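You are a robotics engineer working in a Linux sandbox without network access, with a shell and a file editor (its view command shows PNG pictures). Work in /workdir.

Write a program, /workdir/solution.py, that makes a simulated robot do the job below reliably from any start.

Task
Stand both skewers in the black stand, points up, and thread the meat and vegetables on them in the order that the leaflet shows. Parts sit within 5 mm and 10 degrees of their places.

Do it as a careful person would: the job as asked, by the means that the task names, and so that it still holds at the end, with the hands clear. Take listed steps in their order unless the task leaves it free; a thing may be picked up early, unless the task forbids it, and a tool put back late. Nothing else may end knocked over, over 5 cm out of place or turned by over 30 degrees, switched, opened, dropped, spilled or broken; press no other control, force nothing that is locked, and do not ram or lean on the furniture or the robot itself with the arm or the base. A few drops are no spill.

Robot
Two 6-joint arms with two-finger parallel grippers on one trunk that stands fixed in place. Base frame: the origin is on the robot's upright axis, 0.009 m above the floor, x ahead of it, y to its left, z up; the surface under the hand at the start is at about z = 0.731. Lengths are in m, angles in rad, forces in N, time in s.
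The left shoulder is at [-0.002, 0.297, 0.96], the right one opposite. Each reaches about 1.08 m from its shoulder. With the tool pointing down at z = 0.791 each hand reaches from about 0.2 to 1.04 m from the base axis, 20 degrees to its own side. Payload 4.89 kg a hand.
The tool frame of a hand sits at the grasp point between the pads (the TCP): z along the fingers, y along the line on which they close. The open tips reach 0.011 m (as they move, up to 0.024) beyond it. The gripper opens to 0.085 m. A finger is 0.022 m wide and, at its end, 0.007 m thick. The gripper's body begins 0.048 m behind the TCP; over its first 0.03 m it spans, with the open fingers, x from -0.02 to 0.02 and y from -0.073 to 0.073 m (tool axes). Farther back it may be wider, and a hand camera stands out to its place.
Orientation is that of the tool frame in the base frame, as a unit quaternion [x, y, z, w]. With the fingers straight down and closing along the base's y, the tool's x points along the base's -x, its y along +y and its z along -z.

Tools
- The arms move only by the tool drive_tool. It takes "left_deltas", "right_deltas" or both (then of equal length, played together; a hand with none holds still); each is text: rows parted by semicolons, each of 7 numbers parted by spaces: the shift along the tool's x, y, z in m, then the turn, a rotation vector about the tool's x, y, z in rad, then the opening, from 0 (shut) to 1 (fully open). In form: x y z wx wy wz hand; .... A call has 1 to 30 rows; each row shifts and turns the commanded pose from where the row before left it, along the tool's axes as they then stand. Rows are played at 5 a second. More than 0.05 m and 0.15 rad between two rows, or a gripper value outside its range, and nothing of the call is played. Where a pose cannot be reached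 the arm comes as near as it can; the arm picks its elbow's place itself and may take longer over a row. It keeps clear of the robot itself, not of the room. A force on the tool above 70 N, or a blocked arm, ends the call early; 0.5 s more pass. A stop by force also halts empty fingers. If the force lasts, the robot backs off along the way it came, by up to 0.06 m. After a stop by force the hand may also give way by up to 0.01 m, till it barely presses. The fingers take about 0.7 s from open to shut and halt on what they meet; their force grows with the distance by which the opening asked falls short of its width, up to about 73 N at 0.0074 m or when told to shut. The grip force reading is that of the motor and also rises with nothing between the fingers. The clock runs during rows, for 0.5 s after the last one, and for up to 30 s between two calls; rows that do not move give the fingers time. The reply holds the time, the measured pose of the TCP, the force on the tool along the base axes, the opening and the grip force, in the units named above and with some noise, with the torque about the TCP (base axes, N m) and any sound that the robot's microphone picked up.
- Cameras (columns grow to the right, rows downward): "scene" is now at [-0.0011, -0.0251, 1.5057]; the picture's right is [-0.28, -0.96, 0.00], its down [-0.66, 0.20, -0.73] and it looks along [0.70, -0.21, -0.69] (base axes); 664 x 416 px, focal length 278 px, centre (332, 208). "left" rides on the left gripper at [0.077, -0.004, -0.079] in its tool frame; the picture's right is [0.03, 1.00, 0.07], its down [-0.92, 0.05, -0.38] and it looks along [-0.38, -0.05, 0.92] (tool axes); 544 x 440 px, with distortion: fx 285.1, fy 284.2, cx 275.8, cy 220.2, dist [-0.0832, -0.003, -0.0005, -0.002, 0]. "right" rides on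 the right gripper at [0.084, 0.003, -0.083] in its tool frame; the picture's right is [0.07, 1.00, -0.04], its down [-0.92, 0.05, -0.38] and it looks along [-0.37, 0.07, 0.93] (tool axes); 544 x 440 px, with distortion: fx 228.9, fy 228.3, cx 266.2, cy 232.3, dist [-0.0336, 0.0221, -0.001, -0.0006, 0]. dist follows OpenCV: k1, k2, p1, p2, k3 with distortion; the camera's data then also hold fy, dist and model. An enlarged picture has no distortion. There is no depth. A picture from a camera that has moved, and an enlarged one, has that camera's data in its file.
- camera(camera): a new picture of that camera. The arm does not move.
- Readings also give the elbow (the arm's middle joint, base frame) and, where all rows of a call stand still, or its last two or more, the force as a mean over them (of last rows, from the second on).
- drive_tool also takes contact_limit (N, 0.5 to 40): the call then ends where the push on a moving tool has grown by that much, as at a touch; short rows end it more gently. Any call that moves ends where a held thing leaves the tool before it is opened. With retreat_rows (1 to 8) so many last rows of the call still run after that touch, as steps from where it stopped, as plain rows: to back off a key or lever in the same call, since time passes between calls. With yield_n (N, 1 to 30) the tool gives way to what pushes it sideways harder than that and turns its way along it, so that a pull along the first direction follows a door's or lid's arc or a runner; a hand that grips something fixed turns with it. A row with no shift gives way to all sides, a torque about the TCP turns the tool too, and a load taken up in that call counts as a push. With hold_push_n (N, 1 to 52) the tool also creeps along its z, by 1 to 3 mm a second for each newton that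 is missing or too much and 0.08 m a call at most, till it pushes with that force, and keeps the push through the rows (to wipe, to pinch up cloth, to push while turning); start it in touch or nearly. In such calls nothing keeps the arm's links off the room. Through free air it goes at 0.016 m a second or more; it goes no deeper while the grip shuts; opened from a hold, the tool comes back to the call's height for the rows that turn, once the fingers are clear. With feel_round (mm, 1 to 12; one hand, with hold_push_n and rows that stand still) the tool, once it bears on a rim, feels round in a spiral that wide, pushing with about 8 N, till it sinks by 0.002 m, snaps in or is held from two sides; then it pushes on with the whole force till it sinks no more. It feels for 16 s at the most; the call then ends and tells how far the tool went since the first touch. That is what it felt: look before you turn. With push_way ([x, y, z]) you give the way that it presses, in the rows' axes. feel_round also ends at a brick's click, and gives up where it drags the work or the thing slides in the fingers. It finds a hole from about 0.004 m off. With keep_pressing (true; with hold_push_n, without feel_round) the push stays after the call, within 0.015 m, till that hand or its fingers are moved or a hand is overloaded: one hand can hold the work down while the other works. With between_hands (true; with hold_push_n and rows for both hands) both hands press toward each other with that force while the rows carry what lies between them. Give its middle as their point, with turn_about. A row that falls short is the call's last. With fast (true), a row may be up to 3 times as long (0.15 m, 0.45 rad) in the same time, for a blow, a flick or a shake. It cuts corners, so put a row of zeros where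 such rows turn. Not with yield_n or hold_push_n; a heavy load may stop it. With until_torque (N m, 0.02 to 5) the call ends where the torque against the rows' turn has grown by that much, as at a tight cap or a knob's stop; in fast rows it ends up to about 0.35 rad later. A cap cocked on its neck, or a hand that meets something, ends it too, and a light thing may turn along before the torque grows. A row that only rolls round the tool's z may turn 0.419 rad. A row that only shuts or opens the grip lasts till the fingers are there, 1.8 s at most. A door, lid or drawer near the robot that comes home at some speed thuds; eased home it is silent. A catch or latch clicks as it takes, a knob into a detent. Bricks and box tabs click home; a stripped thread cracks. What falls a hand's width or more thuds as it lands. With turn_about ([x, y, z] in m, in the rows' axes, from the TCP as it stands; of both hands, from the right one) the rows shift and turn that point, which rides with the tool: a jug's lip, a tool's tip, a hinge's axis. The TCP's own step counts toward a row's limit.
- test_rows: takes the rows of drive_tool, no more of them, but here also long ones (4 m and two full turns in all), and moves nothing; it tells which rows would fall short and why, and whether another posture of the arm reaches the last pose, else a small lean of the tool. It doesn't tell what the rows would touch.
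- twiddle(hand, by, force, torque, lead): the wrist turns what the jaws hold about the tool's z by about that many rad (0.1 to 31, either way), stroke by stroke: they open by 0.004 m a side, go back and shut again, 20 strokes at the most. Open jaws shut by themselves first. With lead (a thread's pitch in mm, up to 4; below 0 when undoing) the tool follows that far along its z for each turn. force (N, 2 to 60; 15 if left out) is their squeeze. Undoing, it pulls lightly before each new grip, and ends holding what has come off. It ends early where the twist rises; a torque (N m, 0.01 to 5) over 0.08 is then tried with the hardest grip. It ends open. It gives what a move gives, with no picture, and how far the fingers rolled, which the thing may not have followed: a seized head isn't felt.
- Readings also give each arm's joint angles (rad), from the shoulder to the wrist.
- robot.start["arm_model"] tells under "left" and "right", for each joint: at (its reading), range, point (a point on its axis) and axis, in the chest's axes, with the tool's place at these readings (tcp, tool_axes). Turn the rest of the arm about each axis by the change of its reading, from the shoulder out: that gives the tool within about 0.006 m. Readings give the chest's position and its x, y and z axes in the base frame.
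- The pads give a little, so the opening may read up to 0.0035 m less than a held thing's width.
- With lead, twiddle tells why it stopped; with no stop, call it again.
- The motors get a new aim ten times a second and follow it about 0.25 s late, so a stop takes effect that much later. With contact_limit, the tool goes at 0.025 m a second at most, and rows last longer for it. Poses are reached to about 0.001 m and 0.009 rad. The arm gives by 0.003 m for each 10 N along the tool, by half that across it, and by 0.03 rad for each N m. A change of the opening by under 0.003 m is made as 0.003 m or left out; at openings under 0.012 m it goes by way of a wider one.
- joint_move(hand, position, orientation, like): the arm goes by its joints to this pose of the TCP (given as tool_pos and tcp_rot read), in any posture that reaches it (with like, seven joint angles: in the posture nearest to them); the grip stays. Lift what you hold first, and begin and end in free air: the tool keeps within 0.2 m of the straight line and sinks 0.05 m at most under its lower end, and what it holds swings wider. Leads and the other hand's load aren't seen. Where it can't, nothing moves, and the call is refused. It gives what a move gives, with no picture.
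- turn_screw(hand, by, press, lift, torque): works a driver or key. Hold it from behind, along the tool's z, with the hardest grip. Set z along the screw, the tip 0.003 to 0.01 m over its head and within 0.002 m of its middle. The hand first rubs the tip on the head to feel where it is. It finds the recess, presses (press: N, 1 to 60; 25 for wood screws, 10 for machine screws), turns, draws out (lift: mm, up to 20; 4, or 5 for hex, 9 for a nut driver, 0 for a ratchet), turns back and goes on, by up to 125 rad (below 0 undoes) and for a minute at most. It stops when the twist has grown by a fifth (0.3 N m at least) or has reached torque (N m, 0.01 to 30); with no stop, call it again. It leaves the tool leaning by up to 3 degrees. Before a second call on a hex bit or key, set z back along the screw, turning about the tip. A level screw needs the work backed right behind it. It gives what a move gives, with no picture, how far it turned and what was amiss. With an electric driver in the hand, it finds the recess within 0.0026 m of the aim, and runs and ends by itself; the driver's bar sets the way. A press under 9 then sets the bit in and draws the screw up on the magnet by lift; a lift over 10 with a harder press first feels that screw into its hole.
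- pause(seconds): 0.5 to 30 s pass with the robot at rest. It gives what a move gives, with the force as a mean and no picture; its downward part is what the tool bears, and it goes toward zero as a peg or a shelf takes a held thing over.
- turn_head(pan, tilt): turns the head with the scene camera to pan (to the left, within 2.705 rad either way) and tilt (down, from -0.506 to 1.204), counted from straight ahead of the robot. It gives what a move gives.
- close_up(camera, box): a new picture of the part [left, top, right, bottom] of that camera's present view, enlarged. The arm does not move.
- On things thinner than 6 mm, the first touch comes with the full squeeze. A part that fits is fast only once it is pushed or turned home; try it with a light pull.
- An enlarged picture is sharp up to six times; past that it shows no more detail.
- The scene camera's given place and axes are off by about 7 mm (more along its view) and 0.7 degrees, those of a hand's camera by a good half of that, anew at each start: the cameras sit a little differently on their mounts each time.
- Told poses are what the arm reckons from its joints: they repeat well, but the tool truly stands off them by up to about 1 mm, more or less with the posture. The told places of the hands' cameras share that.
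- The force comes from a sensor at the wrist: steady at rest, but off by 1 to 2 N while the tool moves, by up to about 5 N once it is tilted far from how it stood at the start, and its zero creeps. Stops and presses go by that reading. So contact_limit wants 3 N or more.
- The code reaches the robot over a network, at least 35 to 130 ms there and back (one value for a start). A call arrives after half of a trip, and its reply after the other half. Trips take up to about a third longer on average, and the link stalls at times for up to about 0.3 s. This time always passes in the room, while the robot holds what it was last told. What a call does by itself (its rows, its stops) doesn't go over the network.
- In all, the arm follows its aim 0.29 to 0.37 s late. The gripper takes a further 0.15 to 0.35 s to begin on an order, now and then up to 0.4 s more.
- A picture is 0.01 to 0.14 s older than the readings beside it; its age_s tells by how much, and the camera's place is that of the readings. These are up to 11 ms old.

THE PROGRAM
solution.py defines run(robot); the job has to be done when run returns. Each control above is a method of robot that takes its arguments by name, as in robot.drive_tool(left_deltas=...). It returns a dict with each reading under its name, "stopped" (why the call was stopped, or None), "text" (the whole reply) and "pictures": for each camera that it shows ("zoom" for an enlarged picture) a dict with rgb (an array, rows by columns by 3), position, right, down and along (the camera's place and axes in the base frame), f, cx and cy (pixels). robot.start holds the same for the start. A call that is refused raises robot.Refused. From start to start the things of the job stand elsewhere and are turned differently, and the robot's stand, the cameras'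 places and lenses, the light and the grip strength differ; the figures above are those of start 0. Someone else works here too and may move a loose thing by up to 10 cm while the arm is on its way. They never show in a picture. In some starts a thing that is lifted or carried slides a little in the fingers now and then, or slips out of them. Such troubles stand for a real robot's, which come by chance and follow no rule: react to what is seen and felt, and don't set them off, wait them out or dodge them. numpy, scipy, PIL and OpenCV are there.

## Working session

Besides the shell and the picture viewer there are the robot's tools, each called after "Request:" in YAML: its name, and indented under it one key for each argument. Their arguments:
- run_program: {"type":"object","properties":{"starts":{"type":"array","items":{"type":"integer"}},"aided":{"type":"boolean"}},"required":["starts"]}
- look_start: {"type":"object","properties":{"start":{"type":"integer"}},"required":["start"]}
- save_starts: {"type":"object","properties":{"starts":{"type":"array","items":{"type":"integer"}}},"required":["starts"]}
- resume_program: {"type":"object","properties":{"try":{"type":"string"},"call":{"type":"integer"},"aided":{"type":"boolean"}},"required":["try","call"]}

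Start 0 reads:
time_s: 0.0
left_tool_pos: [0.5602, 0.0202, 1.0779]
left_tcp_rot: [0.0, 1.0, 0.0, 0.001]
left_contact_force: [0.0, 0.0, 0.0]
left_torque: [0.0, 0.0, 0.0]
left_gripper_width: 0.085
left_grip_force: 0.0
left_joint angles: [0.463, 0.326, 0.0, 1.354, 1.681, 1.571, 0.463]
left_elbow: [0.1791, 0.3529, 1.363]
right_tool_pos: [0.5881, -0.4725, 1.0588]
right_tcp_rot: [0.0, 1.0, 0.0, 0.001]
right_contact_force: [0.0, 0.0, 0.0]
right_torque: [0.0, 0.0, 0.0]
right_gripper_width: 0.085
right_grip_force: 0.0
right_joint angles: [-0.354, 0.072, 0.0, 1.712, 1.785, 1.571, -0.354]
right_elbow: [0.0911, -0.424, 1.3839]
chest position: [-0.0002, -0.0, 0.9599]
chest axes: [[1.0, -0.0002, 0.0], [0.0002, 1.0, 0.0], [0.0, 0.0, 1.0]]
head pan, tilt: [-0.288, 0.759]
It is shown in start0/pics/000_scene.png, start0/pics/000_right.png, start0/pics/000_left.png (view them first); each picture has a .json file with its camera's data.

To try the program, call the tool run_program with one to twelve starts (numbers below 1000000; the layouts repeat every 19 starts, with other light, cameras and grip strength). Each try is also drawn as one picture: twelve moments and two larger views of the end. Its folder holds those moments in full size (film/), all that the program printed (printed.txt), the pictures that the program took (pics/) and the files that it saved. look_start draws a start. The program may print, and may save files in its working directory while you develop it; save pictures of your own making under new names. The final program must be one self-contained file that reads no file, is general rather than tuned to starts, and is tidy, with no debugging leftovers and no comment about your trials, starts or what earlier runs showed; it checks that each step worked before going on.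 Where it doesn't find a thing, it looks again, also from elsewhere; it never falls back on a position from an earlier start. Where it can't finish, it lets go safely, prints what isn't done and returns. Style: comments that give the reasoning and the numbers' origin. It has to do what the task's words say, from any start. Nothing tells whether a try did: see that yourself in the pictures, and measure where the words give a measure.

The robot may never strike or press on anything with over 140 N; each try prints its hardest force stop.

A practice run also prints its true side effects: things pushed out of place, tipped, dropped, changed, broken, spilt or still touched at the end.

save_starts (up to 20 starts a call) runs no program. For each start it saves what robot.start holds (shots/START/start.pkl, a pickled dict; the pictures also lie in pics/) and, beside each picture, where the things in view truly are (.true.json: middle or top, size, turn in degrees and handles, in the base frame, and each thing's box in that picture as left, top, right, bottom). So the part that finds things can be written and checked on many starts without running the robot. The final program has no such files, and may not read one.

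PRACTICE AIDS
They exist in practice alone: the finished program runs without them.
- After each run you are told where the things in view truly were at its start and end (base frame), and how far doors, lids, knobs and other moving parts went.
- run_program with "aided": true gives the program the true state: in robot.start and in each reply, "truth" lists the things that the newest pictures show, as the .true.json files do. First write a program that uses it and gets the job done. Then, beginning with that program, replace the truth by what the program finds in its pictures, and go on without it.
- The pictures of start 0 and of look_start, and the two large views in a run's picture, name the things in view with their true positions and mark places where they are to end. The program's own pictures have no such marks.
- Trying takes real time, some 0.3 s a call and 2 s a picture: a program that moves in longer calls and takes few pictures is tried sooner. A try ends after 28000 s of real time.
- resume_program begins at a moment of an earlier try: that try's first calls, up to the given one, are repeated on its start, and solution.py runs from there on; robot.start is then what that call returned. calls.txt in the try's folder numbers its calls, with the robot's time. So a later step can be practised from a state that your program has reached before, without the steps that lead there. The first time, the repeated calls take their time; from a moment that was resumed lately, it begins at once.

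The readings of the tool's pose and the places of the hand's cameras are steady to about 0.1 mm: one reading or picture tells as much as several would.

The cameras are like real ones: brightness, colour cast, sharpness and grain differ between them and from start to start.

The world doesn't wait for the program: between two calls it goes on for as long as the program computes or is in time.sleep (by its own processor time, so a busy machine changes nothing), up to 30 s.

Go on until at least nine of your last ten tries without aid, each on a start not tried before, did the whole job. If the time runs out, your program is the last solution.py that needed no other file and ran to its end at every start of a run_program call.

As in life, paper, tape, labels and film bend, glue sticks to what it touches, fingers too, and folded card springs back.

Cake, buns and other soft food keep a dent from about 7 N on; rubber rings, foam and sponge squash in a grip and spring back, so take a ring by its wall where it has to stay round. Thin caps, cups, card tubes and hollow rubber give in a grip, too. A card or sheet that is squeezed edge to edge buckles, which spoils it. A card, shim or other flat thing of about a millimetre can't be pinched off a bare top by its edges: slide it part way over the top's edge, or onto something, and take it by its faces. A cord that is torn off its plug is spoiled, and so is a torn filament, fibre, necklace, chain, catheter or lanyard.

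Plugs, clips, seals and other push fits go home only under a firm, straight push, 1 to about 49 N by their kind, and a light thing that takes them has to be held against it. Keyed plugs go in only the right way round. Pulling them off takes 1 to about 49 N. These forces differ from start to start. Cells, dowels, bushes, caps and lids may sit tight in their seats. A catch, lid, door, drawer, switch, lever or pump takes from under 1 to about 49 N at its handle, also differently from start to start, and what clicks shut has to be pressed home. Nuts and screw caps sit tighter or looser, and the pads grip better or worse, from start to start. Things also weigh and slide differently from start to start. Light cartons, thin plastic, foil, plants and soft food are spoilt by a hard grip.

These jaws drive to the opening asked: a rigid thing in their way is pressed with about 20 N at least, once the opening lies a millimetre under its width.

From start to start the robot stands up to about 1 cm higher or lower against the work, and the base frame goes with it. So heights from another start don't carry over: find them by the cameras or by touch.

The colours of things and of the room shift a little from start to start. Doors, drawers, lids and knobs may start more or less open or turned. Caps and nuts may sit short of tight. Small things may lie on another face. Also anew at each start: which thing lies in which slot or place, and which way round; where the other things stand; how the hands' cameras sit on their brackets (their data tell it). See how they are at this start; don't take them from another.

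```bash
cd /workdir; ls -laR . | head -50; for f in start0/pics/*.json; do echo $f; cat $f; echo; done; nproc; free -g; python3 -V; pip list 2>/dev/null
```

```text
.:
total 16
drwxr-xr-x  4 agent agent 4096 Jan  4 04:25 .
drwxr-xr-x 22 root  root  4096 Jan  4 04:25 ..
drwxr-xr-x  2 agent agent 4096 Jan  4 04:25 pics
drwxr-xr-x  3 agent agent 4096 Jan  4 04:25 start0

./pics:
total 8
drwxr-xr-x 2 agent agent 4096 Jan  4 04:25 .
drwxr-xr-x 4 agent agent 4096 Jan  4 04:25 ..

./start0:
total 12
drwxr-xr-x 3 agent agent 4096 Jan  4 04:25 .
drwxr-xr-x 4 agent agent 4096 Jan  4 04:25 ..
drwxr-xr-x 2 agent agent 4096 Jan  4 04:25 pics

./start0/pics:
total 1068
drwxr-xr-x 2 agent agent   4096 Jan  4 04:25 .
drwxr-xr-x 3 agent agent   4096 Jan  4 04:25 ..
-rw-r--r-- 1 agent agent    278 Jan  1  1970 000_left.json
-rw-r--r-- 1 agent agent 323236 Jan  1  1970 000_left.png
-rw-r--r-- 1 agent agent    277 Jan  1  1970 000_right.json
-rw-r--r-- 1 agent agent 292475 Jan  1  1970 000_right.png
-rw-r--r-- 1 agent agent    200 Jan  1  1970 000_scene.json
-rw-r--r-- 1 agent agent 451074 Jan  1  1970 000_scene.png
start0/pics/000_left.json
{"position": [0.4831, 0.0161, 1.1576], "right": [-0.0274, 0.9972, -0.0699], "down": [0.9226, 0.0521, 0.3823], "along": [0.3849, -0.054, -0.9214], "f": 285.1, "cx": 275.8, "cy": 220.2, "fy": 284.2, "dist": [-0.0832, -0.003, -0.0005, -0.002, 0], "model": "radial", "age_s": 0.039}
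start0/pics/000_right.json
{"position": [0.5022, -0.4706, 1.1407], "right": [-0.0712, 0.9965, 0.0432], "down": [0.9246, 0.0497, 0.3778], "along": [0.3744, 0.0668, -0.9248], "f": 228.9, "cx": 266.2, "cy": 232.3, "fy": 228.3, "dist": [-0.0336, 0.0221, -0.001, -0.0006, 0], "model": "radial", "age_s": 0.02}
start0/pics/000_scene.json
{"position": [-0.0011, -0.0251, 1.5057], "right": [-0.2837, -0.9589, 0.0], "down": [-0.6595, 0.1951, -0.726], "along": [0.6962, -0.2059, -0.6877], "f": 277.7, "cx": 332.0, "cy": 208.0, "age_s": 0.029}
2
               total        used        free      shared  buff/cache   available
Mem:               3           0           3           0           0           3
Swap:              0           0           0
Python 3.13.15
```

View /workdir/start0/pics/000_scene.png

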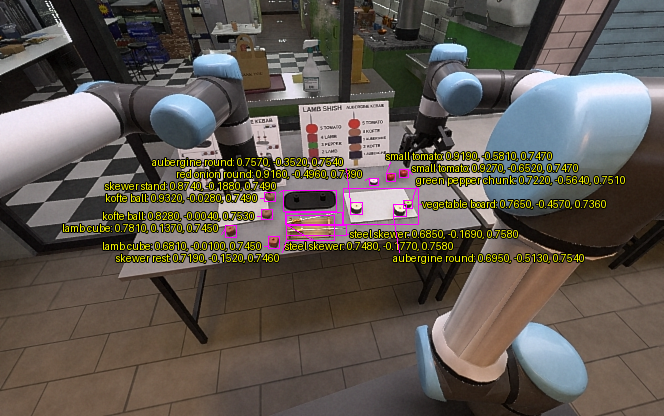

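View /workdir/start0/pics/000_right.png

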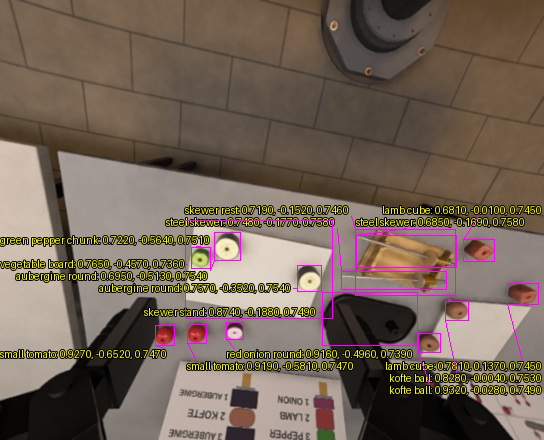

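View /workdir/start0/pics/000_left.png

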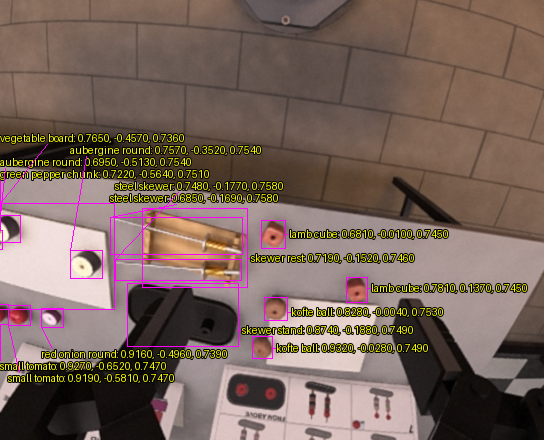

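Request:
save_starts:
  starts: [0,1,2,3,4,5,6,7,8,9,10,11,12,13,14,15,16,17,18]

```text
shots/0: start.pkl, pics/000_scene.true.json, pics/000_right.true.json, pics/000_left.true.json
shots/1: start.pkl, pics/000_scene.true.json, pics/000_right.true.json, pics/000_left.true.json
shots/2: start.pkl, 
shots/3: start.pkl, pics/000_scene.true.json, pics/000_right.true.json, pics/000_left.true.json
shots/4: start.pkl, pics/000_scene.true.json, pics/000_right.true.json, pics/000_left.true.json
shots/5: start.pkl, pics/000_scene.true.json, pics/000_right.true.json, pics/000_left.true.json
shots/6: start.pkl, pics/000_scene.true.json, pics/000_right.true.json, pics/000_left.true.json
shots/7: start.pkl, pics/000_scene.true.json, pics/000_right.true.json, pics/000_left.true.json
shots/8: start.pkl, pics/000_scene.true.json, pics/000_right.true.json, pics/000_left.true.json
shots/9: start.pkl, 
shots/10: start.pkl, pics/000_scene.true.json, pics/000_right.true.json, pics/000_left.true.json
shots/11: start.pkl, pics/000_scene.true.json, pics/000_right.true.json, pics/000_left.true.json
shots/12: start.pkl, pics/000_scene.true.json, pics/000_right.true.json, pics/000_left.true.json
shots/13: start.pkl, pics/000_scene.true.json, pics/000_right.true.json, pics/000_left.true.json
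shots/14: start.pkl, pics/000_scene.true.json, pics/000_right.true.json, pics/000_left.true.json
shots/15: start.pkl, pics/000_scene.true.json, pics/000_right.true.json, pics/000_left.true.json
shots/16: start.pkl, pics/000_scene.true.json, pics/000_right.true.json, pics/000_left.true.json
shots/17: start.pkl, pics/000_scene.true.json, pics/000_right.true.json, pics/000_left.true.json
shots/18: start.pkl, pics/000_scene.true.json, pics/000_right.true.json, pics/000_left.true.json
```

Request:
look_start:
  start: 1

```text
time_s: 0.0
left_tool_pos: [0.5483, 0.1164, 0.9967]
left_tcp_rot: [-0.001, 1.0, 0.0, 0.0]
left_contact_force: [0.0, 0.0, 0.0]
left_torque: [0.0, 0.0, 0.0]
left_gripper_width: 0.0852
left_grip_force: 0.1
left_joint angles: [0.321, 0.218, 0.0, 1.707, 1.925, 1.571, 0.323]
left_elbow: [0.1449, 0.3839, 1.375]
right_tool_pos: [0.6603, -0.4405, 1.0043]
right_tcp_rot: [0.0, 1.0, 0.0, 0.0]
right_contact_force: [0.0, 0.0, 0.0]
right_torque: [0.0, 0.0, 0.0]
right_gripper_width: 0.0852
right_grip_force: 0.1
right_joint angles: [-0.26, 0.269, 0.0, 1.621, 1.892, 1.571, -0.26]
right_elbow: [0.171, -0.4419, 1.3701]
chest position: [-0.0, -0.0001, 0.9598]
chest axes: [[1.0, 0.0003, 0.0], [-0.0003, 1.0, 0.0], [0.0, 0.0, 1.0]]
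head pan, tilt: [0.003, 0.791]
pictures: runs/002_start1/pics/000_scene.png, runs/002_start1/pics/000_right.png, runs/002_start1/pics/000_left.png
```

```bash
cd /workdir; ls -R shots/0 shots/2 runs; for c in scene right left; do python3 -c "
import json
d=json.load(open('shots/0/pics/000_$c.true.json'))
print(type(d))
for x in (d if isinstance(d,list) else d.items()): print(x)
"; done; python3 -c "
import pickle
d=pickle.load(open('shots/0/start.pkl','rb'))
for k,v in d.items():
    if k=='pictures':
        for c,p in v.items(): print(c,{a:(b if a!='rgb' else b.shape) for a,b in p.items()})
    else: print(k,repr(v))
"; python3 -c "
import cv2,scipy,numpy,PIL;print(cv2.__version__,scipy.__version__,numpy.__version__,PIL.__version__)"; python3 -c "import matplotlib"; python3 -c "import torch"; python3 -c "import sklearn"; which gcc g++ cc; fc-list | head
```

```text
runs:
002_start1

runs/002_start1:
pics

runs/002_start1/pics:
000_left.json
000_left.png
000_right.json
000_right.png
000_scene.json
000_scene.png

shots/0:
pics
start.pkl

shots/0/pics:
000_left.json
000_left.png
000_left.true.json
000_right.json
000_right.png
000_right.true.json
000_scene.json
000_scene.png
000_scene.true.json

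shots/2:
pics
start.pkl

shots/2/pics:
000_left.json
000_left.png
000_right.json
000_right.png
000_scene.json
000_scene.png
<class 'dict'>
('time_s', 0.0)
('things', [{'name': 'skewer stand', 'centre': [0.874, -0.188, 0.749], 'size': [0.22, 0.11, 0.036], 'yaw': -102.0, 'tilt': 0, 'foot_top_z': [0.731, 0.767], 'box': [283, 190, 336, 211]}, {'name': 'steel skewer', 'centre': [0.685, -0.169, 0.758], 'size': [0.033, 0.033, 0.224], 'yaw': 172.0, 'tilt': 90, 'foot_top_z': [0.741, 0.775], 'box': [286, 225, 346, 235]}, {'name': 'steel skewer', 'centre': [0.748, -0.177, 0.758], 'size': [0.033, 0.033, 0.224], 'yaw': -176.0, 'tilt': 90, 'foot_top_z': [0.741, 0.775], 'box': [285, 212, 342, 224]}, {'name': 'red onion round', 'centre': [0.916, -0.496, 0.739], 'size': [0.039, 0.038, 0.016], 'yaw': 24.0, 'tilt': 0, 'foot_top_z': [0.731, 0.747], 'box': [369, 178, 378, 185]}, {'name': 'lamb cube', 'centre': [0.781, 0.137, 0.745], 'size': [0.033, 0.034, 0.028], 'yaw': -162.0, 'tilt': 0, 'foot_top_z': [0.731, 0.759], 'box': [225, 225, 236, 237]}, {'name': 'green pepper chunk', 'centre': [0.722, -0.564, 0.751], 'size': [0.032, 0.032, 0.02], 'yaw': -19.0, 'tilt': 0, 'foot_top_z': [0.741, 0.761], 'box': [403, 200, 412, 208]}, {'name': 'lamb cube', 'centre': [0.681, -0.01, 0.745], 'size': [0.033, 0.034, 0.028], 'yaw': 63.0, 'tilt': 0, 'foot_top_z': [0.731, 0.759], 'box': [268, 236, 279, 248]}, {'name': 'small tomato', 'centre': [0.927, -0.652, 0.747], 'size': [0.037, 0.036, 0.032], 'yaw': -102.0, 'tilt': 0, 'foot_top_z': [0.731, 0.763], 'box': [399, 169, 408, 177]}, {'name': 'aubergine round', 'centre': [0.695, -0.513, 0.754], 'size': [0.046, 0.045, 0.026], 'yaw': -8.0, 'tilt': 0, 'foot_top_z': [0.741, 0.767], 'box': [393, 204, 406, 216]}, {'name': 'kofte ball', 'centre': [0.828, -0.004, 0.753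], 'size': [0.041, 0.04, 0.024], 'yaw': 148.0, 'tilt': 0, 'foot_top_z': [0.741, 0.765], 'box': [261, 209, 272, 219]}, {'name': 'aubergine round', 'centre': [0.757, -0.352, 0.754], 'size': [0.046, 0.045, 0.026], 'yaw': 172.0, 'tilt': 0, 'foot_top_z': [0.741, 0.767], 'box': [350, 202, 362, 214]}, {'name': 'kofte ball', 'centre': [0.932, -0.028, 0.749], 'size': [0.041, 0.04, 0.024], 'yaw': -121.0, 'tilt': 31, 'foot_top_z': [0.725, 0.773], 'box': [264, 192, 275, 201]}, {'name': 'small tomato', 'centre': [0.919, -0.581, 0.747], 'size': [0.037, 0.036, 0.032], 'yaw': 91.0, 'tilt': 0, 'foot_top_z': [0.731, 0.763], 'box': [386, 173, 395, 181]}, {'name': 'vegetable board', 'centre': [0.765, -0.457, 0.736], 'size': [0.27, 0.18, 0.01], 'yaw': -99.0, 'tilt': 0, 'foot_top_z': [0.731, 0.741], 'box': [343, 188, 418, 224]}, {'name': 'skewer rest', 'centre': [0.719, -0.152, 0.746], 'size': [0.175, 0.1, 0.03], 'yaw': -103.0, 'tilt': 0, 'foot_top_z': [0.731, 0.761], 'box': [286, 215, 334, 240]}])
<class 'dict'>
('time_s', 0.0)
('things', [{'name': 'skewer stand', 'centre': [0.874, -0.188, 0.749], 'size': [0.22, 0.11, 0.036], 'yaw': -102.0, 'tilt': 0, 'foot_top_z': [0.731, 0.767], 'box': [322, 292, 417, 345]}, {'name': 'steel skewer', 'centre': [0.685, -0.169, 0.758], 'size': [0.033, 0.033, 0.224], 'yaw': 172.0, 'tilt': 90, 'foot_top_z': [0.741, 0.775], 'box': [356, 235, 456, 267]}, {'name': 'steel skewer', 'centre': [0.748, -0.177, 0.758], 'size': [0.033, 0.033, 0.224], 'yaw': -176.0, 'tilt': 90, 'foot_top_z': [0.741, 0.775], 'box': [341, 271, 446, 289]}, {'name': 'red onion round', 'centre': [0.916, -0.496, 0.739], 'size': [0.039, 0.038, 0.016], 'yaw': 24.0, 'tilt': 0, 'foot_top_z': [0.731, 0.747], 'box': [226, 322, 243, 339]}, {'name': 'lamb cube', 'centre': [0.781, 0.137, 0.745], 'size':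 [0.033, 0.034, 0.028], 'yaw': -162.0, 'tilt': 0, 'foot_top_z': [0.731, 0.759], 'box': [507, 283, 538, 304]}, {'name': 'green pepper chunk', 'centre': [0.722, -0.564, 0.751], 'size': [0.032, 0.032, 0.02], 'yaw': -19.0, 'tilt': 0, 'foot_top_z': [0.741, 0.761], 'box': [191, 247, 210, 268]}, {'name': 'lamb cube', 'centre': [0.681, -0.01, 0.745], 'size': [0.033, 0.034, 0.028], 'yaw': 63.0, 'tilt': 0, 'foot_top_z': [0.731, 0.759], 'box': [463, 239, 494, 261]}, {'name': 'small tomato', 'centre': [0.927, -0.652, 0.747], 'size': [0.037, 0.036, 0.032], 'yaw': -102.0, 'tilt': 0, 'foot_top_z': [0.731, 0.763], 'box': [155, 325, 174, 345]}, {'name': 'aubergine round', 'centre': [0.695, -0.513, 0.754], 'size': [0.046, 0.045, 0.026], 'yaw': -8.0, 'tilt': 0, 'foot_top_z': [0.741, 0.767], 'box': [214, 232, 240, 260]}, {'name': 'kofte ball', 'centre': [0.828, -0.004, 0.753], 'size': [0.041, 0.04, 0.024], 'yaw': 148.0, 'tilt': 0, 'foot_top_z': [0.741, 0.765], 'box': [445, 301, 468, 320]}, {'name': 'aubergine round', 'centre': [0.757, -0.352, 0.754], 'size': [0.046, 0.045, 0.026], 'yaw': 172.0, 'tilt': 0, 'foot_top_z': [0.741, 0.767], 'box': [297, 265, 321, 291]}, {'name': 'kofte ball', 'centre': [0.932, -0.028, 0.749], 'size': [0.041, 0.04, 0.024], 'yaw': -121.0, 'tilt': 31, 'foot_top_z': [0.725, 0.773], 'box': [418, 333, 440, 352]}, {'name': 'small tomato', 'centre': [0.919, -0.581, 0.747], 'size': [0.037, 0.036, 0.032], 'yaw': 91.0, 'tilt': 0, 'foot_top_z': [0.731, 0.763], 'box': [187, 324, 206, 343]}, {'name': 'vegetable board', 'centre': [0.765, -0.457, 0.736], 'size': [0.27, 0.18, 0.01], 'yaw': -99.0, 'tilt': 0, 'foot_top_z': [0.731, 0.741], 'box': [185, 220, 332, 318]}, {'name': 'skewer rest', 'centre': [0.719, -0.152, 0.746], 'size': [0.175, 0.1, 0.03], 'yaw': -103.0, 'tilt': 0, 'foot_top_z':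 [0.731, 0.761], 'box': [355, 229, 455, 295]}])
<class 'dict'>
('time_s', 0.0)
('things', [{'name': 'skewer stand', 'centre': [0.874, -0.188, 0.749], 'size': [0.22, 0.11, 0.036], 'yaw': -102.0, 'tilt': 0, 'foot_top_z': [0.731, 0.767], 'box': [127, 283, 238, 346]}, {'name': 'steel skewer', 'centre': [0.685, -0.169, 0.758], 'size': [0.033, 0.033, 0.224], 'yaw': 172.0, 'tilt': 90, 'foot_top_z': [0.741, 0.775], 'box': [110, 217, 242, 254]}, {'name': 'steel skewer', 'centre': [0.748, -0.177, 0.758], 'size': [0.033, 0.033, 0.224], 'yaw': -176.0, 'tilt': 90, 'foot_top_z': [0.741, 0.775], 'box': [115, 259, 241, 280]}, {'name': 'red onion round', 'centre': [0.916, -0.496, 0.739], 'size': [0.039, 0.038, 0.016], 'yaw': 24.0, 'tilt': 0, 'foot_top_z': [0.731, 0.747], 'box': [41, 308, 63, 327]}, {'name': 'lamb cube', 'centre': [0.781, 0.137, 0.745], 'size': [0.033, 0.034, 0.028], 'yaw': -162.0, 'tilt': 0, 'foot_top_z': [0.731, 0.759], 'box': [346, 277, 367, 302]}, {'name': 'green pepper chunk', 'centre': [0.722, -0.564, 0.751], 'size': [0.032, 0.032, 0.02], 'yaw': -19.0, 'tilt': 0, 'foot_top_z': [0.741, 0.761], 'box': [-19, 230, 2, 249]}, {'name': 'lamb cube', 'centre': [0.681, -0.01, 0.745], 'size': [0.033, 0.034, 0.028], 'yaw': 63.0, 'tilt': 0, 'foot_top_z': [0.731, 0.759], 'box': [261, 220, 285, 248]}, {'name': 'small tomato', 'centre': [0.927, -0.652, 0.747], 'size': [0.037, 0.036, 0.032], 'yaw': -102.0, 'tilt': 0, 'foot_top_z': [0.731, 0.763], 'box': [-13, 304, 8, 324]}, {'name': 'aubergine round', 'centre': [0.695, -0.513, 0.754], 'size': [0.046, 0.045, 0.026], 'yaw': -8.0, 'tilt': 0, 'foot_top_z': [0.741, 0.767], 'box': [-10, 215, 20, 242]}, {'name': 'kofte ball', 'centre': [0.828, -0.004, 0.753], 'size': [0.041, 0.04, 0.024], 'yaw': 148.0, 'tilt': 0, 'foot_top_z': [0.741, 0.765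], 'box': [264, 297, 287, 320]}, {'name': 'aubergine round', 'centre': [0.757, -0.352, 0.754], 'size': [0.046, 0.045, 0.026], 'yaw': 172.0, 'tilt': 0, 'foot_top_z': [0.741, 0.767], 'box': [70, 250, 102, 278]}, {'name': 'kofte ball', 'centre': [0.932, -0.028, 0.749], 'size': [0.041, 0.04, 0.024], 'yaw': -121.0, 'tilt': 31, 'foot_top_z': [0.725, 0.773], 'box': [252, 336, 272, 358]}, {'name': 'small tomato', 'centre': [0.919, -0.581, 0.747], 'size': [0.037, 0.036, 0.032], 'yaw': 91.0, 'tilt': 0, 'foot_top_z': [0.731, 0.763], 'box': [8, 305, 30, 325]}, {'name': 'vegetable board', 'centre': [0.765, -0.457, 0.736], 'size': [0.27, 0.18, 0.01], 'yaw': -99.0, 'tilt': 0, 'foot_top_z': [0.731, 0.741], 'box': [-19, 203, 114, 309]}, {'name': 'skewer rest', 'centre': [0.719, -0.152, 0.746], 'size': [0.175, 0.1, 0.03], 'yaw': -103.0, 'tilt': 0, 'foot_top_z': [0.731, 0.761], 'box': [142, 208, 247, 287]}])
stopped None
text 'time_s: 0.0\nleft_tool_pos: [0.5602, 0.0202, 1.0779]\nleft_tcp_rot: [0.0, 1.0, 0.0, 0.001]\nleft_contact_force: [0.0, 0.0, 0.0]\nleft_torque: [0.0, 0.0, 0.0]\nleft_gripper_width: 0.085\nleft_grip_force: 0.0\nleft_joint angles: [0.463, 0.326, 0.0, 1.354, 1.681, 1.571, 0.463]\nleft_elbow: [0.1791, 0.3529, 1.363]\nright_tool_pos: [0.5881, -0.4725, 1.0588]\nright_tcp_rot: [0.0, 1.0, 0.0, 0.001]\nright_contact_force: [0.0, 0.0, 0.0]\nright_torque: [0.0, 0.0, 0.0]\nright_gripper_width: 0.085\nright_grip_force: 0.0\nright_joint angles: [-0.354, 0.072, 0.0, 1.712, 1.785, 1.571, -0.354]\nright_elbow: [0.0911, -0.424, 1.3839]\nchest position: [-0.0002, -0.0, 0.9599]\nchest axes: [[1.0, -0.0002, 0.0], [0.0002, 1.0, 0.0], [0.0, 0.0, 1.0]]\nhead pan, tilt: [-0.288, 0.759]'
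time_s 0.0
left_tool_pos [0.5602, 0.0202, 1.0779]
left_tcp_rot [0.0, 1.0, 0.0, 0.001]
left_contact_force [0.0, 0.0, 0.0]
left_torque [0.0, 0.0, 0.0]
left_gripper_width 0.085
left_grip_force 0.0
left_joint angles [0.463, 0.326, 0.0, 1.354, 1.681, 1.571, 0.463]
left_elbow [0.1791, 0.3529, 1.363]
right_tool_pos [0.5881, -0.4725, 1.0588]
right_tcp_rot [0.0, 1.0, 0.0, 0.001]
right_contact_force [0.0, 0.0, 0.0]
right_torque [0.0, 0.0, 0.0]
right_gripper_width 0.085
right_grip_force 0.0
right_joint angles [-0.354, 0.072, 0.0, 1.712, 1.785, 1.571, -0.354]
right_elbow [0.0911, -0.424, 1.3839]
chest position [-0.0002, -0.0, 0.9599]
chest axes [[1.0, -0.0002, 0.0], [0.0002, 1.0, 0.0], [0.0, 0.0, 1.0]]
head pan, tilt [-0.288, 0.759]
scene {'position': array([-1.1000e-03, -2.5100e-02,  1.5057e+00]), 'right': array([-0.2837, -0.9589,  0.    ]), 'down': array([-0.6595,  0.1951, -0.726 ]), 'along': array([ 0.6962, -0.2059, -0.6877]), 'f': 277.7, 'cx': 332.0, 'cy': 208.0, 'age_s': 0.029, 'rgb': (416, 664, 3)}
right {'position': array([ 0.5022, -0.4706,  1.1407]), 'right': array([-0.0712,  0.9965,  0.0432]), 'down': array([0.9246, 0.0497, 0.3778]), 'along': array([ 0.3744,  0.0668, -0.9248]), 'f': 228.9, 'cx': 266.2, 'cy': 232.3, 'fy': 228.3, 'dist': array([-0.0336,  0.0221, -0.001 , -0.0006,  0.    ]), 'model': 'radial', 'age_s': 0.02, 'rgb': (440, 544, 3)}
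left {'position': array([0.4831, 0.0161, 1.1576]), 'right': array([-0.0274,  0.9972, -0.0699]), 'down': array([0.9226, 0.0521, 0.3823]), 'along': array([ 0.3849, -0.054 , -0.9214]), 'f': 285.1, 'cx': 275.8, 'cy': 220.2, 'fy': 284.2, 'dist': array([-0.0832, -0.003 , -0.0005, -0.002 ,  0.    ]), 'model': 'radial', 'age_s': 0.039, 'rgb': (440, 544, 3)}
arm_model {'left': {'at': [0.46321, 0.32655, 0.0, 1.35368, 1.6811, 1.57097, 0.46269], 'range': [[-2.96706, 2.96706], [-1.65806, 1.95477], [0.0, 0.0], [0.03491, 2.86234], [-1.15192, 4.76475], [-2.96706, 2.96706], [-3.05433, 3.05433]], 'point': [[0.06, 0.42, 0.0], [-0.0017, 0.2965, 0.0], [-0.0017, 0.2965, 0.0], [0.1788, 0.3528, 0.4025], [0.5274, 0.1787, 0.3598], [0.4707, 0.0651, 0.3598], [0.5602, 0.0204, 0.2599]], 'axis': [[0.0, 0.0, -1.0], [0.4469, 0.8946, 0.0], [0.0, 0.0, 0.0], [0.4469, 0.8946, 0.0], [-0.4469, -0.8946, 0.0], [0.8946, -0.4469, 0.001], [-0.001, 0.0003, 1.0]], 'slides': [False, False, False, False, False, False, False], 'tcp': [0.5604, 0.0203, 0.1178], 'tool_axes': [[-1.0, 0.0006, -0.001], [0.0006, 1.0, -0.0003], [0.001, -0.0003, -1.0]]}, 'right': {'at': [-0.35395, 0.07103, 0.0, 1.71287, 1.78512, 1.57027, -0.35378], 'range': [[-2.96706, 2.96706], [-1.65806, 1.95477], [0.0, 0.0], [0.03491, 2.86234], [-1.15192, 4.76475], [-2.96706, 2.96706], [-3.05433, 3.05433]], 'point': [[0.06, -0.42, 0.0], [0.1078, -0.2906, 0.0], [0.1078, -0.2906, 0.0], [0.0908, -0.4239, 0.4239], [0.4501, -0.5567, 0.341], [0.4941, -0.4376, 0.341], [0.5881, -0.4722, 0.2411]], 'axis': [[0.0, 0.0, 1.0], [0.3466, 0.938, 0.0], [0.0, 0.0, 0.0], [0.3466, 0.938, 0.0], [-0.3466, -0.938, 0.0], [-0.938, 0.3466, -0.0011], [0.0012, 0.0001, -1.0]], 'slides': [False, False, False, False, False, False, False], 'tcp': [0.5882, -0.4722, 0.099], 'tool_axes': [[-1.0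, 0.0002, -0.0012], [0.0002, 1.0, 0.0001], [0.0012, 0.0001, -1.0]]}}
4.12.0 1.16.1 2.3.5 12.3.0Traceback (most recent call last):
  File "<string>", line 1, in <module>
    import matplotlib
ModuleNotFoundError: No module named 'matplotlib'
Traceback (most recent call last):
  File "<string>", line 1, in <module>
    import torch
ModuleNotFoundError: No module named 'torch'
Traceback (most recent call last):
  File "<string>", line 1, in <module>
    import sklearn
ModuleNotFoundError: No module named 'sklearn'
which: no gcc in (/usr/local/sbin:/usr/local/bin:/usr/sbin:/usr/bin:/sbin:/bin)
which: no g++ in (/usr/local/sbin:/usr/local/bin:/usr/sbin:/usr/bin:/sbin:/bin)
which: no cc in (/usr/local/sbin:/usr/local/bin:/usr/sbin:/usr/bin:/sbin:/bin)
bash: fc-list: command not found
```

View /workdir/runs/002_start1/pics/000_scene.png

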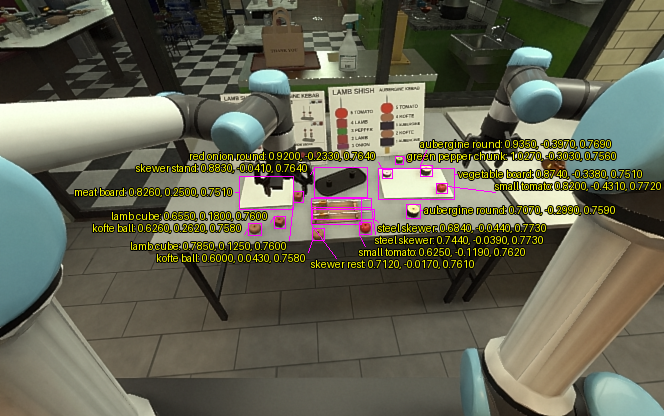

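```bash
cd /workdir; mkdir -p tmp; cat > tmp/mont.py <<'E'
import cv2,numpy as np,pickle,json,glob
ims=[]
for s in range(19):
    d=pickle.load(open(f'shots/{s}/start.pkl','rb'))
    im=d['pictures']['scene']['rgb'][70:290,170:500,::-1].copy()
    im=cv2.resize(im,None,fx=1.5,fy=1.5,interpolation=cv2.INTER_CUBIC)
    cv2.putText(im,str(s),(5,25),0,0.9,(0,255,255),2)
    ims.append(im)
    print(s,d['left_tool_pos'],d['right_tool_pos'],d['head pan, tilt'],d['pictures']['scene']['f'],d['pictures']['left']['f'],d['pictures']['right']['f'])
ims.append(ims[0]*0)
for k,(a,b) in enumerate([(0,9),(9,18)]):
    cv2.imwrite(f'tmp/m{k}.png',np.vstack([np.hstack(ims[a+i*3:a+i*3+3]) for i in range(3)]))
for s in range(19):
    T={}
    for f in glob.glob(f'shots/{s}/pics/*.true.json'):
        for t in json.load(open(f))['things']:
            T[(t['name'],tuple(t['centre']))]=t
    print('---',s)
    for k in sorted(T):
        t=T[k]; print('  ',t['name'][:12],t['centre'],t['yaw'],t['tilt'],t['foot_top_z'][0], end=';' )
    print()
E
python3 tmp/mont.py
```

```text
0 [0.5602, 0.0202, 1.0779] [0.5881, -0.4725, 1.0588] [-0.288, 0.759] 277.7 285.1 228.9
1 [0.5483, 0.1164, 0.9967] [0.6603, -0.4405, 1.0043] [0.003, 0.791] 280.7 211.4 225.7
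2 [0.598, 0.0632, 1.0173] [0.6285, -0.483, 0.9807] [-0.316, 0.768] 250.6 217.1 193.2
3 [0.56, 0.0113, 1.0053] [0.5274, -0.4683, 1.0692] [-0.269, 0.775] 340.7 236.8 251.3
4 [0.5602, -0.0088, 1.0285] [0.4449, -0.3962, 1.0499] [-0.297, 0.759] 321.2 240.5 203.9
5 [0.5375, 0.1588, 1.0644] [0.5587, -0.3157, 1.0027] [-0.136, 0.771] 264.7 238.6 237.1
6 [0.7291, 0.2872, 0.9751] [0.5901, -0.3468, 1.0316] [-0.155, 0.757] 266.0 243.6 251.9
7 [0.5277, 0.1892, 1.0771] [0.5715, -0.3283, 0.9922] [-0.101, 0.764] 273.6 235.7 206.3
8 [0.6217, 0.1693, 1.0479] [0.5389, -0.2616, 1.0634] [0.058, 0.792] 267.6 202.1 213.4
9 [0.5551, 0.0802, 1.0257] [0.6098, -0.486, 1.0577] [-0.176, 0.796] 313.2 212.5 230.8
10 [0.5579, 0.0557, 1.0601] [0.5363, -0.3586, 0.9826] [-0.157, 0.733] 338.0 226.5 211.7
11 [0.6545, 0.2933, 1.0818] [0.5726, -0.2196, 1.031] [-0.061, 0.77] 297.1 248.8 246.6
12 [0.6222, 0.2167, 1.0667] [0.6761, -0.3871, 0.995] [0.03, 0.771] 276.6 201.0 226.4
13 [0.5283, 0.1872, 0.9879] [0.6076, -0.2889, 1.0304] [0.037, 0.773] 294.3 245.6 255.0
14 [0.5591, 0.0396, 1.0522] [0.5729, -0.4972, 1.0305] [-0.136, 0.768] 314.5 216.1 213.3
15 [0.5586, 0.2286, 0.9846] [0.514, -0.2233, 1.056] [-0.166, 0.771] 291.9 239.6 243.2
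16 [0.6451, 0.0467, 0.9976] [0.5852, -0.4004, 1.0211] [-0.187, 0.754] 284.1 220.9 250.0
17 [0.5501, 0.107, 0.9823] [0.5549, -0.4497, 1.0803] [-0.215, 0.77] 285.4 217.8 270.9
18 [0.5596, 0.0345, 1.0582] [0.6007, -0.4917, 1.0336] [-0.194, 0.742] 267.1 184.8 205.0
--- 0
   aubergine ro [0.695, -0.513, 0.754] -8.0 0 0.741;   aubergine ro [0.757, -0.352, 0.754] 172.0 0 0.741;   green pepper [0.722, -0.564, 0.751] -19.0 0 0.741;   kofte ball [0.828, -0.004, 0.753] 148.0 0 0.741;   kofte ball [0.932, -0.028, 0.749] -121.0 31 0.725;   lamb cube [0.681, -0.01, 0.745] 63.0 0 0.731;   lamb cube [0.781, 0.137, 0.745] -162.0 0 0.731;   red onion ro [0.916, -0.496, 0.739] 24.0 0 0.731;   skewer rest [0.719, -0.152, 0.746] -103.0 0 0.731;   skewer stand [0.874, -0.188, 0.749] -102.0 0 0.731;   small tomato [0.919, -0.581, 0.747] 91.0 0 0.731;   small tomato [0.927, -0.652, 0.747] -102.0 0 0.731;   steel skewer [0.685, -0.169, 0.758] 172.0 90 0.741;   steel skewer [0.748, -0.177, 0.758] -176.0 90 0.741;   vegetable bo [0.765, -0.457, 0.736] -99.0 0 0.731;
--- 1
   aubergine ro [0.707, -0.299, 0.759] -110.0 0 0.746;   aubergine ro [0.935, -0.397, 0.769] -13.0 0 0.756;   green pepper [1.027, -0.303, 0.756] -73.0 0 0.746;   kofte ball [0.6, 0.043, 0.758] 141.0 0 0.746;   kofte ball [0.626, 0.262, 0.758] -142.0 0 0.746;   lamb cube [0.655, 0.18, 0.76] -22.0 0 0.746;   lamb cube [0.785, 0.125, 0.76] 76.0 0 0.746;   meat board [0.826, 0.25, 0.751] -85.0 0 0.746;   red onion ro [0.92, -0.233, 0.764] -29.0 0 0.756;   skewer rest [0.712, -0.017, 0.761] -85.0 0 0.746;   skewer stand [0.883, -0.041, 0.764] 120.0 0 0.746;   small tomato [0.625, -0.119, 0.762] -141.0 0 0.746;   small tomato [0.82, -0.431, 0.772] 3.0 0 0.756;   steel skewer [0.684, -0.044, 0.773] -170.0 90 0.756;   steel skewer [0.744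, -0.039, 0.773] -170.0 90 0.756;   vegetable bo [0.874, -0.338, 0.751] -89.0 0 0.746;
--- 2

--- 3
   aubergine ro [0.82, -0.402, 0.757] 178.0 0 0.744;   aubergine ro [0.899, -0.535, 0.757] 100.0 0 0.744;   green pepper [0.597, -0.38, 0.744] -124.0 0 0.734;   kofte ball [0.904, -0.051, 0.746] -50.0 0 0.734;   kofte ball [0.985, 0.135, 0.746] 6.0 0 0.734;   lamb cube [0.708, 0.039, 0.758] 9.0 0 0.744;   lamb cube [0.796, -0.488, 0.758] -58.0 0 0.744;   meat board [0.729, 0.033, 0.739] -79.0 0 0.734;   red onion ro [0.754, -0.715, 0.742] -170.0 0 0.734;   skewer rest [0.648, -0.195, 0.749] -86.0 0 0.734;   skewer stand [0.846, -0.235, 0.752] -91.0 0 0.734;   small tomato [0.674, -0.488, 0.75] -59.0 0 0.734;   small tomato [0.695, -0.015, 0.76] 25.0 0 0.744;   steel skewer [0.615, -0.226, 0.761] 176.0 90 0.744;   steel skewer [0.68, -0.218, 0.761] -171.0 90 0.744;
--- 4
   aubergine ro [0.732, -0.526, 0.749] -8.0 0 0.736;   aubergine ro [0.92, -0.576, 0.759] -17.0 0 0.746;   green pepper [0.888, -0.679, 0.756] -94.0 0 0.746;   kofte ball [0.78, -0.019, 0.758] 29.0 0 0.746;   kofte ball [0.961, 0.026, 0.748] 89.0 0 0.736;   lamb cube [0.825, -0.08, 0.76] 134.0 0 0.746;   lamb cube [0.91, -0.082, 0.76] -3.0 0 0.746;   meat board [0.814, -0.035, 0.741] -77.0 0 0.736;   red onion ro [0.662, -0.607, 0.744] -80.0 0 0.736;   skewer rest [0.679, -0.258, 0.751] -116.0 0 0.736;   skewer stand [0.855, -0.288, 0.754] -103.0 0 0.736;   small tomato [0.622, -0.541, 0.752] -8.0 0 0.736;   small tomato [0.837, -0.52, 0.762] 141.0 0 0.746;   steel skewer [0.648, -0.26, 0.763] 170.0 90 0.746;   steel skewer [0.695, -0.294, 0.763] 159.0 90 0.746;
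--- 5
   aubergine ro [0.712, -0.42, 0.745] -101.0 0 0.732;   aubergine ro [0.998, -0.392, 0.745] 154.0 0 0.732;   green pepper [0.916, -0.232, 0.742] 17.0 0 0.732;   kofte ball [0.676, 0.062, 0.744] 158.0 0 0.732;   kofte ball [0.93, 0.297, 0.744] -80.0 0 0.732;   lamb cube [0.833, 0.235, 0.756] 179.0 0 0.742;   lamb cube [0.919, 0.083, 0.75] -19.0 22 0.73;   meat board [0.82, 0.173, 0.737] -95.0 0 0.732;   red onion ro [0.753, -0.331, 0.75] 161.0 0 0.742;   skewer rest [0.689, -0.088, 0.747] -101.0 0 0.732;   skewer stand [0.894, -0.078, 0.75] -85.0 0 0.732;   small tomato [0.881, -0.456, 0.758] -32.0 0 0.742;   steel skewer [0.655, -0.106, 0.759] 174.0 90 0.742;   steel skewer [0.713, -0.118, 0.759] 174.0 90 0.742;   vegetable bo [0.838, -0.385, 0.737] -74.0 0 0.732;
--- 6
   aubergine ro [0.635, -0.334, 0.744] 83.0 0 0.731;   aubergine ro [0.692, -0.64, 0.744] 128.0 0 0.731;   green pepper [0.881, -0.501, 0.751] 100.0 0 0.741;   kofte ball [0.71, 0.022, 0.743] -178.0 0 0.731;   kofte ball [0.766, -0.403, 0.753] -108.0 0 0.741;   lamb cube [0.819, 0.269, 0.745] -121.0 0 0.731;   lamb cube [0.979, 0.101, 0.745] -101.0 0 0.731;   meat board [0.856, 0.126, 0.736] -87.0 0 0.731;   red onion ro [0.781, 0.172, 0.749] -88.0 0 0.741;   skewer rest [0.687, -0.147, 0.746] -103.0 0 0.731;   skewer stand [0.887, -0.127, 0.749] 70.0 0 0.731;   small tomato [0.9, -0.648, 0.747] -126.0 0 0.731;   small tomato [0.959, -0.353, 0.747] 165.0 0 0.731;   steel skewer [0.652, -0.164, 0.758] 173.0 90 0.741;   steel skewer [0.722, -0.178, 0.758] 172.0 90 0.741;   vegetable bo [0.812, -0.454, 0.736] -97.0 0 0.731;
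--- 7
   aubergine ro [0.85, -0.404, 0.757] 18.0 0 0.744;   green pepper [0.81, -0.223, 0.744] 171.0 0 0.734;   kofte ball [0.72, 0.107, 0.746] 42.0 0 0.734;   kofte ball [0.769, 0.028, 0.746] -150.0 0 0.734;   lamb cube [0.9, 0.233, 0.758] -85.0 0 0.744;   lamb cube [0.933, -0.506, 0.758] 81.0 0 0.744;   red onion ro [0.736, -0.519, 0.742] -67.0 0 0.734;   skewer rest [0.704, -0.11, 0.749] -88.0 0 0.734;   skewer stand [0.935, -0.131, 0.752] -98.0 0 0.734;   small tomato [0.733, -0.369, 0.75] -119.0 0 0.734;   small tomato [0.823, 0.146, 0.76] -29.0 0 0.744;   steel skewer [0.68, -0.128, 0.761] -160.0 90 0.744;   steel skewer [0.738, -0.137, 0.761] 180.0 90 0.744;   vegetable bo [0.886, -0.399, 0.739] -92.0 0 0.734;
--- 8
   aubergine ro [0.832, -0.369, 0.758] 94.0 0 0.745;   aubergine ro [0.86, -0.56, 0.758] -149.0 0 0.745;   green pepper [0.949, -0.206, 0.745] -110.0 0 0.735;   kofte ball [0.831, 0.333, 0.747] -19.0 0 0.735;   kofte ball [0.888, 0.26, 0.757] -100.0 0 0.745;   lamb cube [0.665, 0.1, 0.749] -39.0 0 0.735;   lamb cube [0.718, 0.202, 0.749] 71.0 0 0.735;   meat board [0.891, 0.179, 0.74] -90.0 0 0.735;   red onion ro [0.972, -0.409, 0.743] 29.0 0 0.735;   skewer rest [0.713, -0.059, 0.75] -94.0 0 0.735;   skewer stand [0.857, -0.078, 0.753] -88.0 0 0.735;   small tomato [0.656, -0.284, 0.751] 116.0 0 0.735;   small tomato [0.762, -0.321, 0.761] 19.0 0 0.745;   steel skewer [0.689, -0.081, 0.762] -4.0 90 0.745;   steel skewer [0.752, -0.091, 0.762] -173.0 90 0.744;
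--- 9

--- 10
   aubergine ro [0.74, -0.565, 0.759] 138.0 0 0.746;   aubergine ro [0.832, -0.476, 0.759] -135.0 0 0.746;   green pepper [0.891, -0.36, 0.756] -155.0 0 0.746;   kofte ball [0.808, 0.273, 0.748] 16.0 0 0.736;   kofte ball [0.881, 0.026, 0.758] 13.0 0 0.746;   lamb cube [0.687, -0.009, 0.75] 3.0 0 0.736;   lamb cube [0.729, 0.133, 0.75] 73.0 0 0.736;   red onion ro [0.976, -0.553, 0.744] -117.0 0 0.736;   skewer rest [0.739, -0.163, 0.751] -90.0 0 0.736;   skewer stand [0.884, -0.179, 0.754] 84.0 0 0.736;   small tomato [0.701, -0.367, 0.752] 171.0 0 0.736;   small tomato [0.775, -0.421, 0.762] 166.0 0 0.746;   steel skewer [0.709, -0.188, 0.763] -175.0 90 0.746;   steel skewer [0.762, -0.196, 0.763] 171.0 90 0.746;   vegetable bo [0.832, -0.473, 0.741] -96.0 0 0.736;
--- 11
   aubergine ro [0.704, -0.502, 0.757] 53.0 0 0.744;   aubergine ro [0.859, -0.362, 0.767] 17.0 0 0.754;   green pepper [0.733, -0.271, 0.76] 73.0 88 0.74;   kofte ball [0.702, 0.306, 0.76] 75.0 20 0.739;   kofte ball [0.775, 0.367, 0.761] -47.0 23 0.74;   lamb cube [0.674, 0.126, 0.758] -137.0 0 0.744;   lamb cube [0.946, 0.333, 0.758] 93.0 0 0.744;   meat board [0.84, 0.272, 0.749] -64.0 0 0.744;   red onion ro [0.693, -0.223, 0.752] 72.0 0 0.744;   skewer rest [0.683, -0.033, 0.759] -75.0 0 0.744;   skewer stand [0.872, -0.002, 0.762] -75.0 0 0.744;   small tomato [0.679, -0.301, 0.76] 39.0 0 0.744;   small tomato [0.984, -0.215, 0.76] 22.0 0 0.744;   steel skewer [0.66, -0.064, 0.771] -160.0 90 0.754;   steel skewer [0.718, -0.049, 0.771] -160.0 90 0.754;   vegetable bo [0.865, -0.34, 0.749] -78.0 0 0.744;
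--- 12
   aubergine ro [0.898, -0.347, 0.766] -62.0 0 0.753;   aubergine ro [0.974, -0.278, 0.756] -70.0 0 0.743;   green pepper [0.829, -0.603, 0.753] 59.0 0 0.743;   kofte ball [0.738, 0.255, 0.755] 120.0 0 0.743;   kofte ball [0.963, 0.127, 0.755] 127.0 0 0.743;   lamb cube [0.79, -0.005, 0.757] 99.0 0 0.743;   lamb cube [0.862, 0.342, 0.757] -163.0 0 0.743;   meat board [0.844, 0.184, 0.748] -98.0 0 0.743;   red onion ro [0.732, -0.396, 0.751] -57.0 0 0.743;   skewer rest [0.696, -0.1, 0.758] -83.0 0 0.743;   skewer stand [0.896, -0.089, 0.761] -102.0 0 0.743;   small tomato [0.694, -0.305, 0.759] 154.0 0 0.743;   small tomato [0.852, -0.269, 0.769] -45.0 0 0.753;   steel skewer [0.669, -0.128, 0.77] -168.0 90 0.753;   steel skewer [0.739, -0.122, 0.77] 15.0 90 0.753;   vegetable bo [0.872, -0.393, 0.748] -80.0 0 0.743;
--- 13
   aubergine ro [0.873, -0.576, 0.749] 162.0 0 0.736;   aubergine ro [0.905, -0.306, 0.759] -100.0 0 0.746;   green pepper [0.838, -0.311, 0.756] 103.0 0 0.746;   kofte ball [0.704, 0.136, 0.758] 168.0 0 0.746;   kofte ball [0.773, 0.372, 0.748] -130.0 0 0.736;   lamb cube [0.821, 0.078, 0.76] 74.0 0 0.746;   lamb cube [0.94, 0.351, 0.75] 170.0 0 0.736;   meat board [0.787, 0.178, 0.741] -107.0 0 0.736;   red onion ro [0.694, -0.386, 0.744] 98.0 0 0.736;   skewer rest [0.72, -0.066, 0.751] -85.0 0 0.736;   skewer stand [0.878, -0.087, 0.754] -101.0 0 0.736;   small tomato [0.688, -0.279, 0.752] 161.0 0 0.736;   small tomato [0.975, -0.281, 0.752] 83.0 0 0.736;   steel skewer [0.693, -0.093, 0.763] -169.0 90 0.746;   steel skewer [0.752, -0.088, 0.763] -169.0 90 0.746;   vegetable bo [0.88, -0.376, 0.741] -75.0 0 0.736;
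--- 14
   aubergine ro [0.669, -0.476, 0.752] 67.0 0 0.739;   aubergine ro [0.924, -0.404, 0.762] -21.0 0 0.749;   green pepper [0.7, -0.555, 0.749] 154.0 0 0.739;   kofte ball [0.631, -0.035, 0.751] 92.0 0 0.739;   kofte ball [0.8, 0.222, 0.761] 130.0 0 0.749;   lamb cube [0.782, -0.403, 0.763] 2.0 0 0.749;   lamb cube [0.815, 0.069, 0.753] -11.0 0 0.739;   red onion ro [0.694, -0.314, 0.747] -47.0 0 0.739;   skewer rest [0.72, -0.008, 0.754] -92.0 0 0.739;   skewer stand [0.911, -0.098, 0.757] -82.0 0 0.739;   small tomato [0.7, -0.25, 0.755] -173.0 0 0.739;   small tomato [0.849, 0.296, 0.765] 90.0 0 0.749;   steel skewer [0.699, -0.029, 0.766] -160.0 90 0.749;   steel skewer [0.744, -0.041, 0.766] -172.0 90 0.749;   vegetable bo [0.853, -0.395, 0.744] -78.0 0 0.739;
--- 15
   aubergine ro [0.883, -0.636, 0.76] -134.0 0 0.747;   aubergine ro [0.908, -0.568, 0.76] 39.0 0 0.747;   green pepper [0.66, -0.451, 0.747] 90.0 0 0.737;   kofte ball [0.807, -0.464, 0.759] -177.0 0 0.747;   kofte ball [0.997, 0.041, 0.749] -80.0 0 0.737;   lamb cube [0.616, 0.01, 0.751] -170.0 0 0.737;   lamb cube [0.683, 0.02, 0.751] 77.0 0 0.737;   meat board [0.875, 0.088, 0.742] -91.0 0 0.737;   red onion ro [0.804, 0.167, 0.755] 160.0 0 0.747;   skewer rest [0.665, -0.281, 0.752] -95.0 0 0.737;   skewer stand [0.879, -0.196, 0.755] -93.0 0 0.737;   small tomato [0.642, -0.562, 0.753] -65.0 0 0.737;   small tomato [0.963, -0.364, 0.753] -5.0 0 0.737;   steel skewer [0.628, -0.305, 0.764] 165.0 90 0.747;   steel skewer [0.693, -0.308, 0.764] -179.0 90 0.747;
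--- 16
   aubergine ro [0.691, -0.372, 0.755] 19.0 0 0.742;   aubergine ro [0.905, -0.517, 0.765] -45.0 0 0.752;   green pepper [0.808, 0.153, 0.762] -138.0 0 0.752;   kofte ball [0.73, 0.075, 0.759] -83.0 23 0.739;   kofte ball [0.789, 0.226, 0.764] -151.0 0 0.752;   lamb cube [0.661, 0.046, 0.756] 55.0 0 0.742;   lamb cube [0.848, -0.379, 0.766] -75.0 0 0.752;   meat board [0.812, 0.184, 0.747] -93.0 0 0.742;   red onion ro [0.714, -0.287, 0.75] 34.0 0 0.742;   skewer rest [0.731, -0.088, 0.757] -63.0 0 0.742;   skewer stand [0.911, -0.069, 0.76] -74.0 0 0.742;   small tomato [0.75, -0.551, 0.758] 41.0 0 0.742;   small tomato [1.026, -0.436, 0.758] -103.0 0 0.742;   steel skewer [0.716, -0.135, 0.769] -72.0 90 0.752;   steel skewer [0.769, -0.096, 0.769] -147.0 90 0.752;   vegetable bo [0.893, -0.398, 0.747] -81.0 0 0.742;
--- 17
   aubergine ro [0.66, -0.417, 0.747] 39.0 0 0.734;   aubergine ro [0.777, -0.639, 0.757] -19.0 0 0.744;   green pepper [0.954, 0.062, 0.754] -147.0 0 0.744;   kofte ball [0.663, 0.044, 0.746] 164.0 0 0.734;   kofte ball [0.889, -0.023, 0.746] -3.0 0 0.734;   lamb cube [0.734, -0.427, 0.758] 47.0 0 0.744;   lamb cube [0.869, 0.11, 0.758] -105.0 0 0.744;   meat board [0.875, 0.109, 0.739] -78.0 0 0.734;   red onion ro [0.91, -0.541, 0.752] -160.0 0 0.744;   skewer rest [0.711, -0.115, 0.749] -93.0 0 0.734;   skewer stand [0.888, -0.199, 0.752] 96.0 0 0.734;   small tomato [0.627, -0.297, 0.75] -131.0 0 0.734;   small tomato [0.913, -0.398, 0.75] -155.0 0 0.734;   steel skewer [0.689, -0.135, 0.761] -172.0 90 0.744;   steel skewer [0.74, -0.141, 0.761] -178.0 90 0.744;   vegetable bo [0.826, -0.5, 0.739] -77.0 0 0.734;
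--- 18
   aubergine ro [0.812, -0.432, 0.758] 46.0 0 0.745;   aubergine ro [0.893, -0.819, 0.748] -29.0 0 0.735;   green pepper [0.992, -0.368, 0.745] -9.0 0 0.735;   kofte ball [0.706, -0.085, 0.747] -27.0 0 0.735;   kofte ball [0.811, -0.019, 0.757] 169.0 0 0.745;   lamb cube [0.67, -0.015, 0.749] 124.0 0 0.735;   lamb cube [0.772, 0.123, 0.749] 170.0 0 0.735;   red onion ro [0.946, -0.704, 0.743] 77.0 0 0.735;   skewer rest [0.736, -0.23, 0.75] -96.0 0 0.735;   skewer stand [0.876, -0.257, 0.753] -85.0 0 0.735;   small tomato [0.714, -0.761, 0.751] -43.0 0 0.735;   small tomato [0.841, -0.501, 0.761] 65.0 0 0.745;   steel skewer [0.704, -0.252, 0.762] 180.0 90 0.745;   steel skewer [0.764, -0.257, 0.762] 180.0 90 0.745;   vegetable bo [0.794, -0.555, 0.74] -73.0 0 0.735;
```

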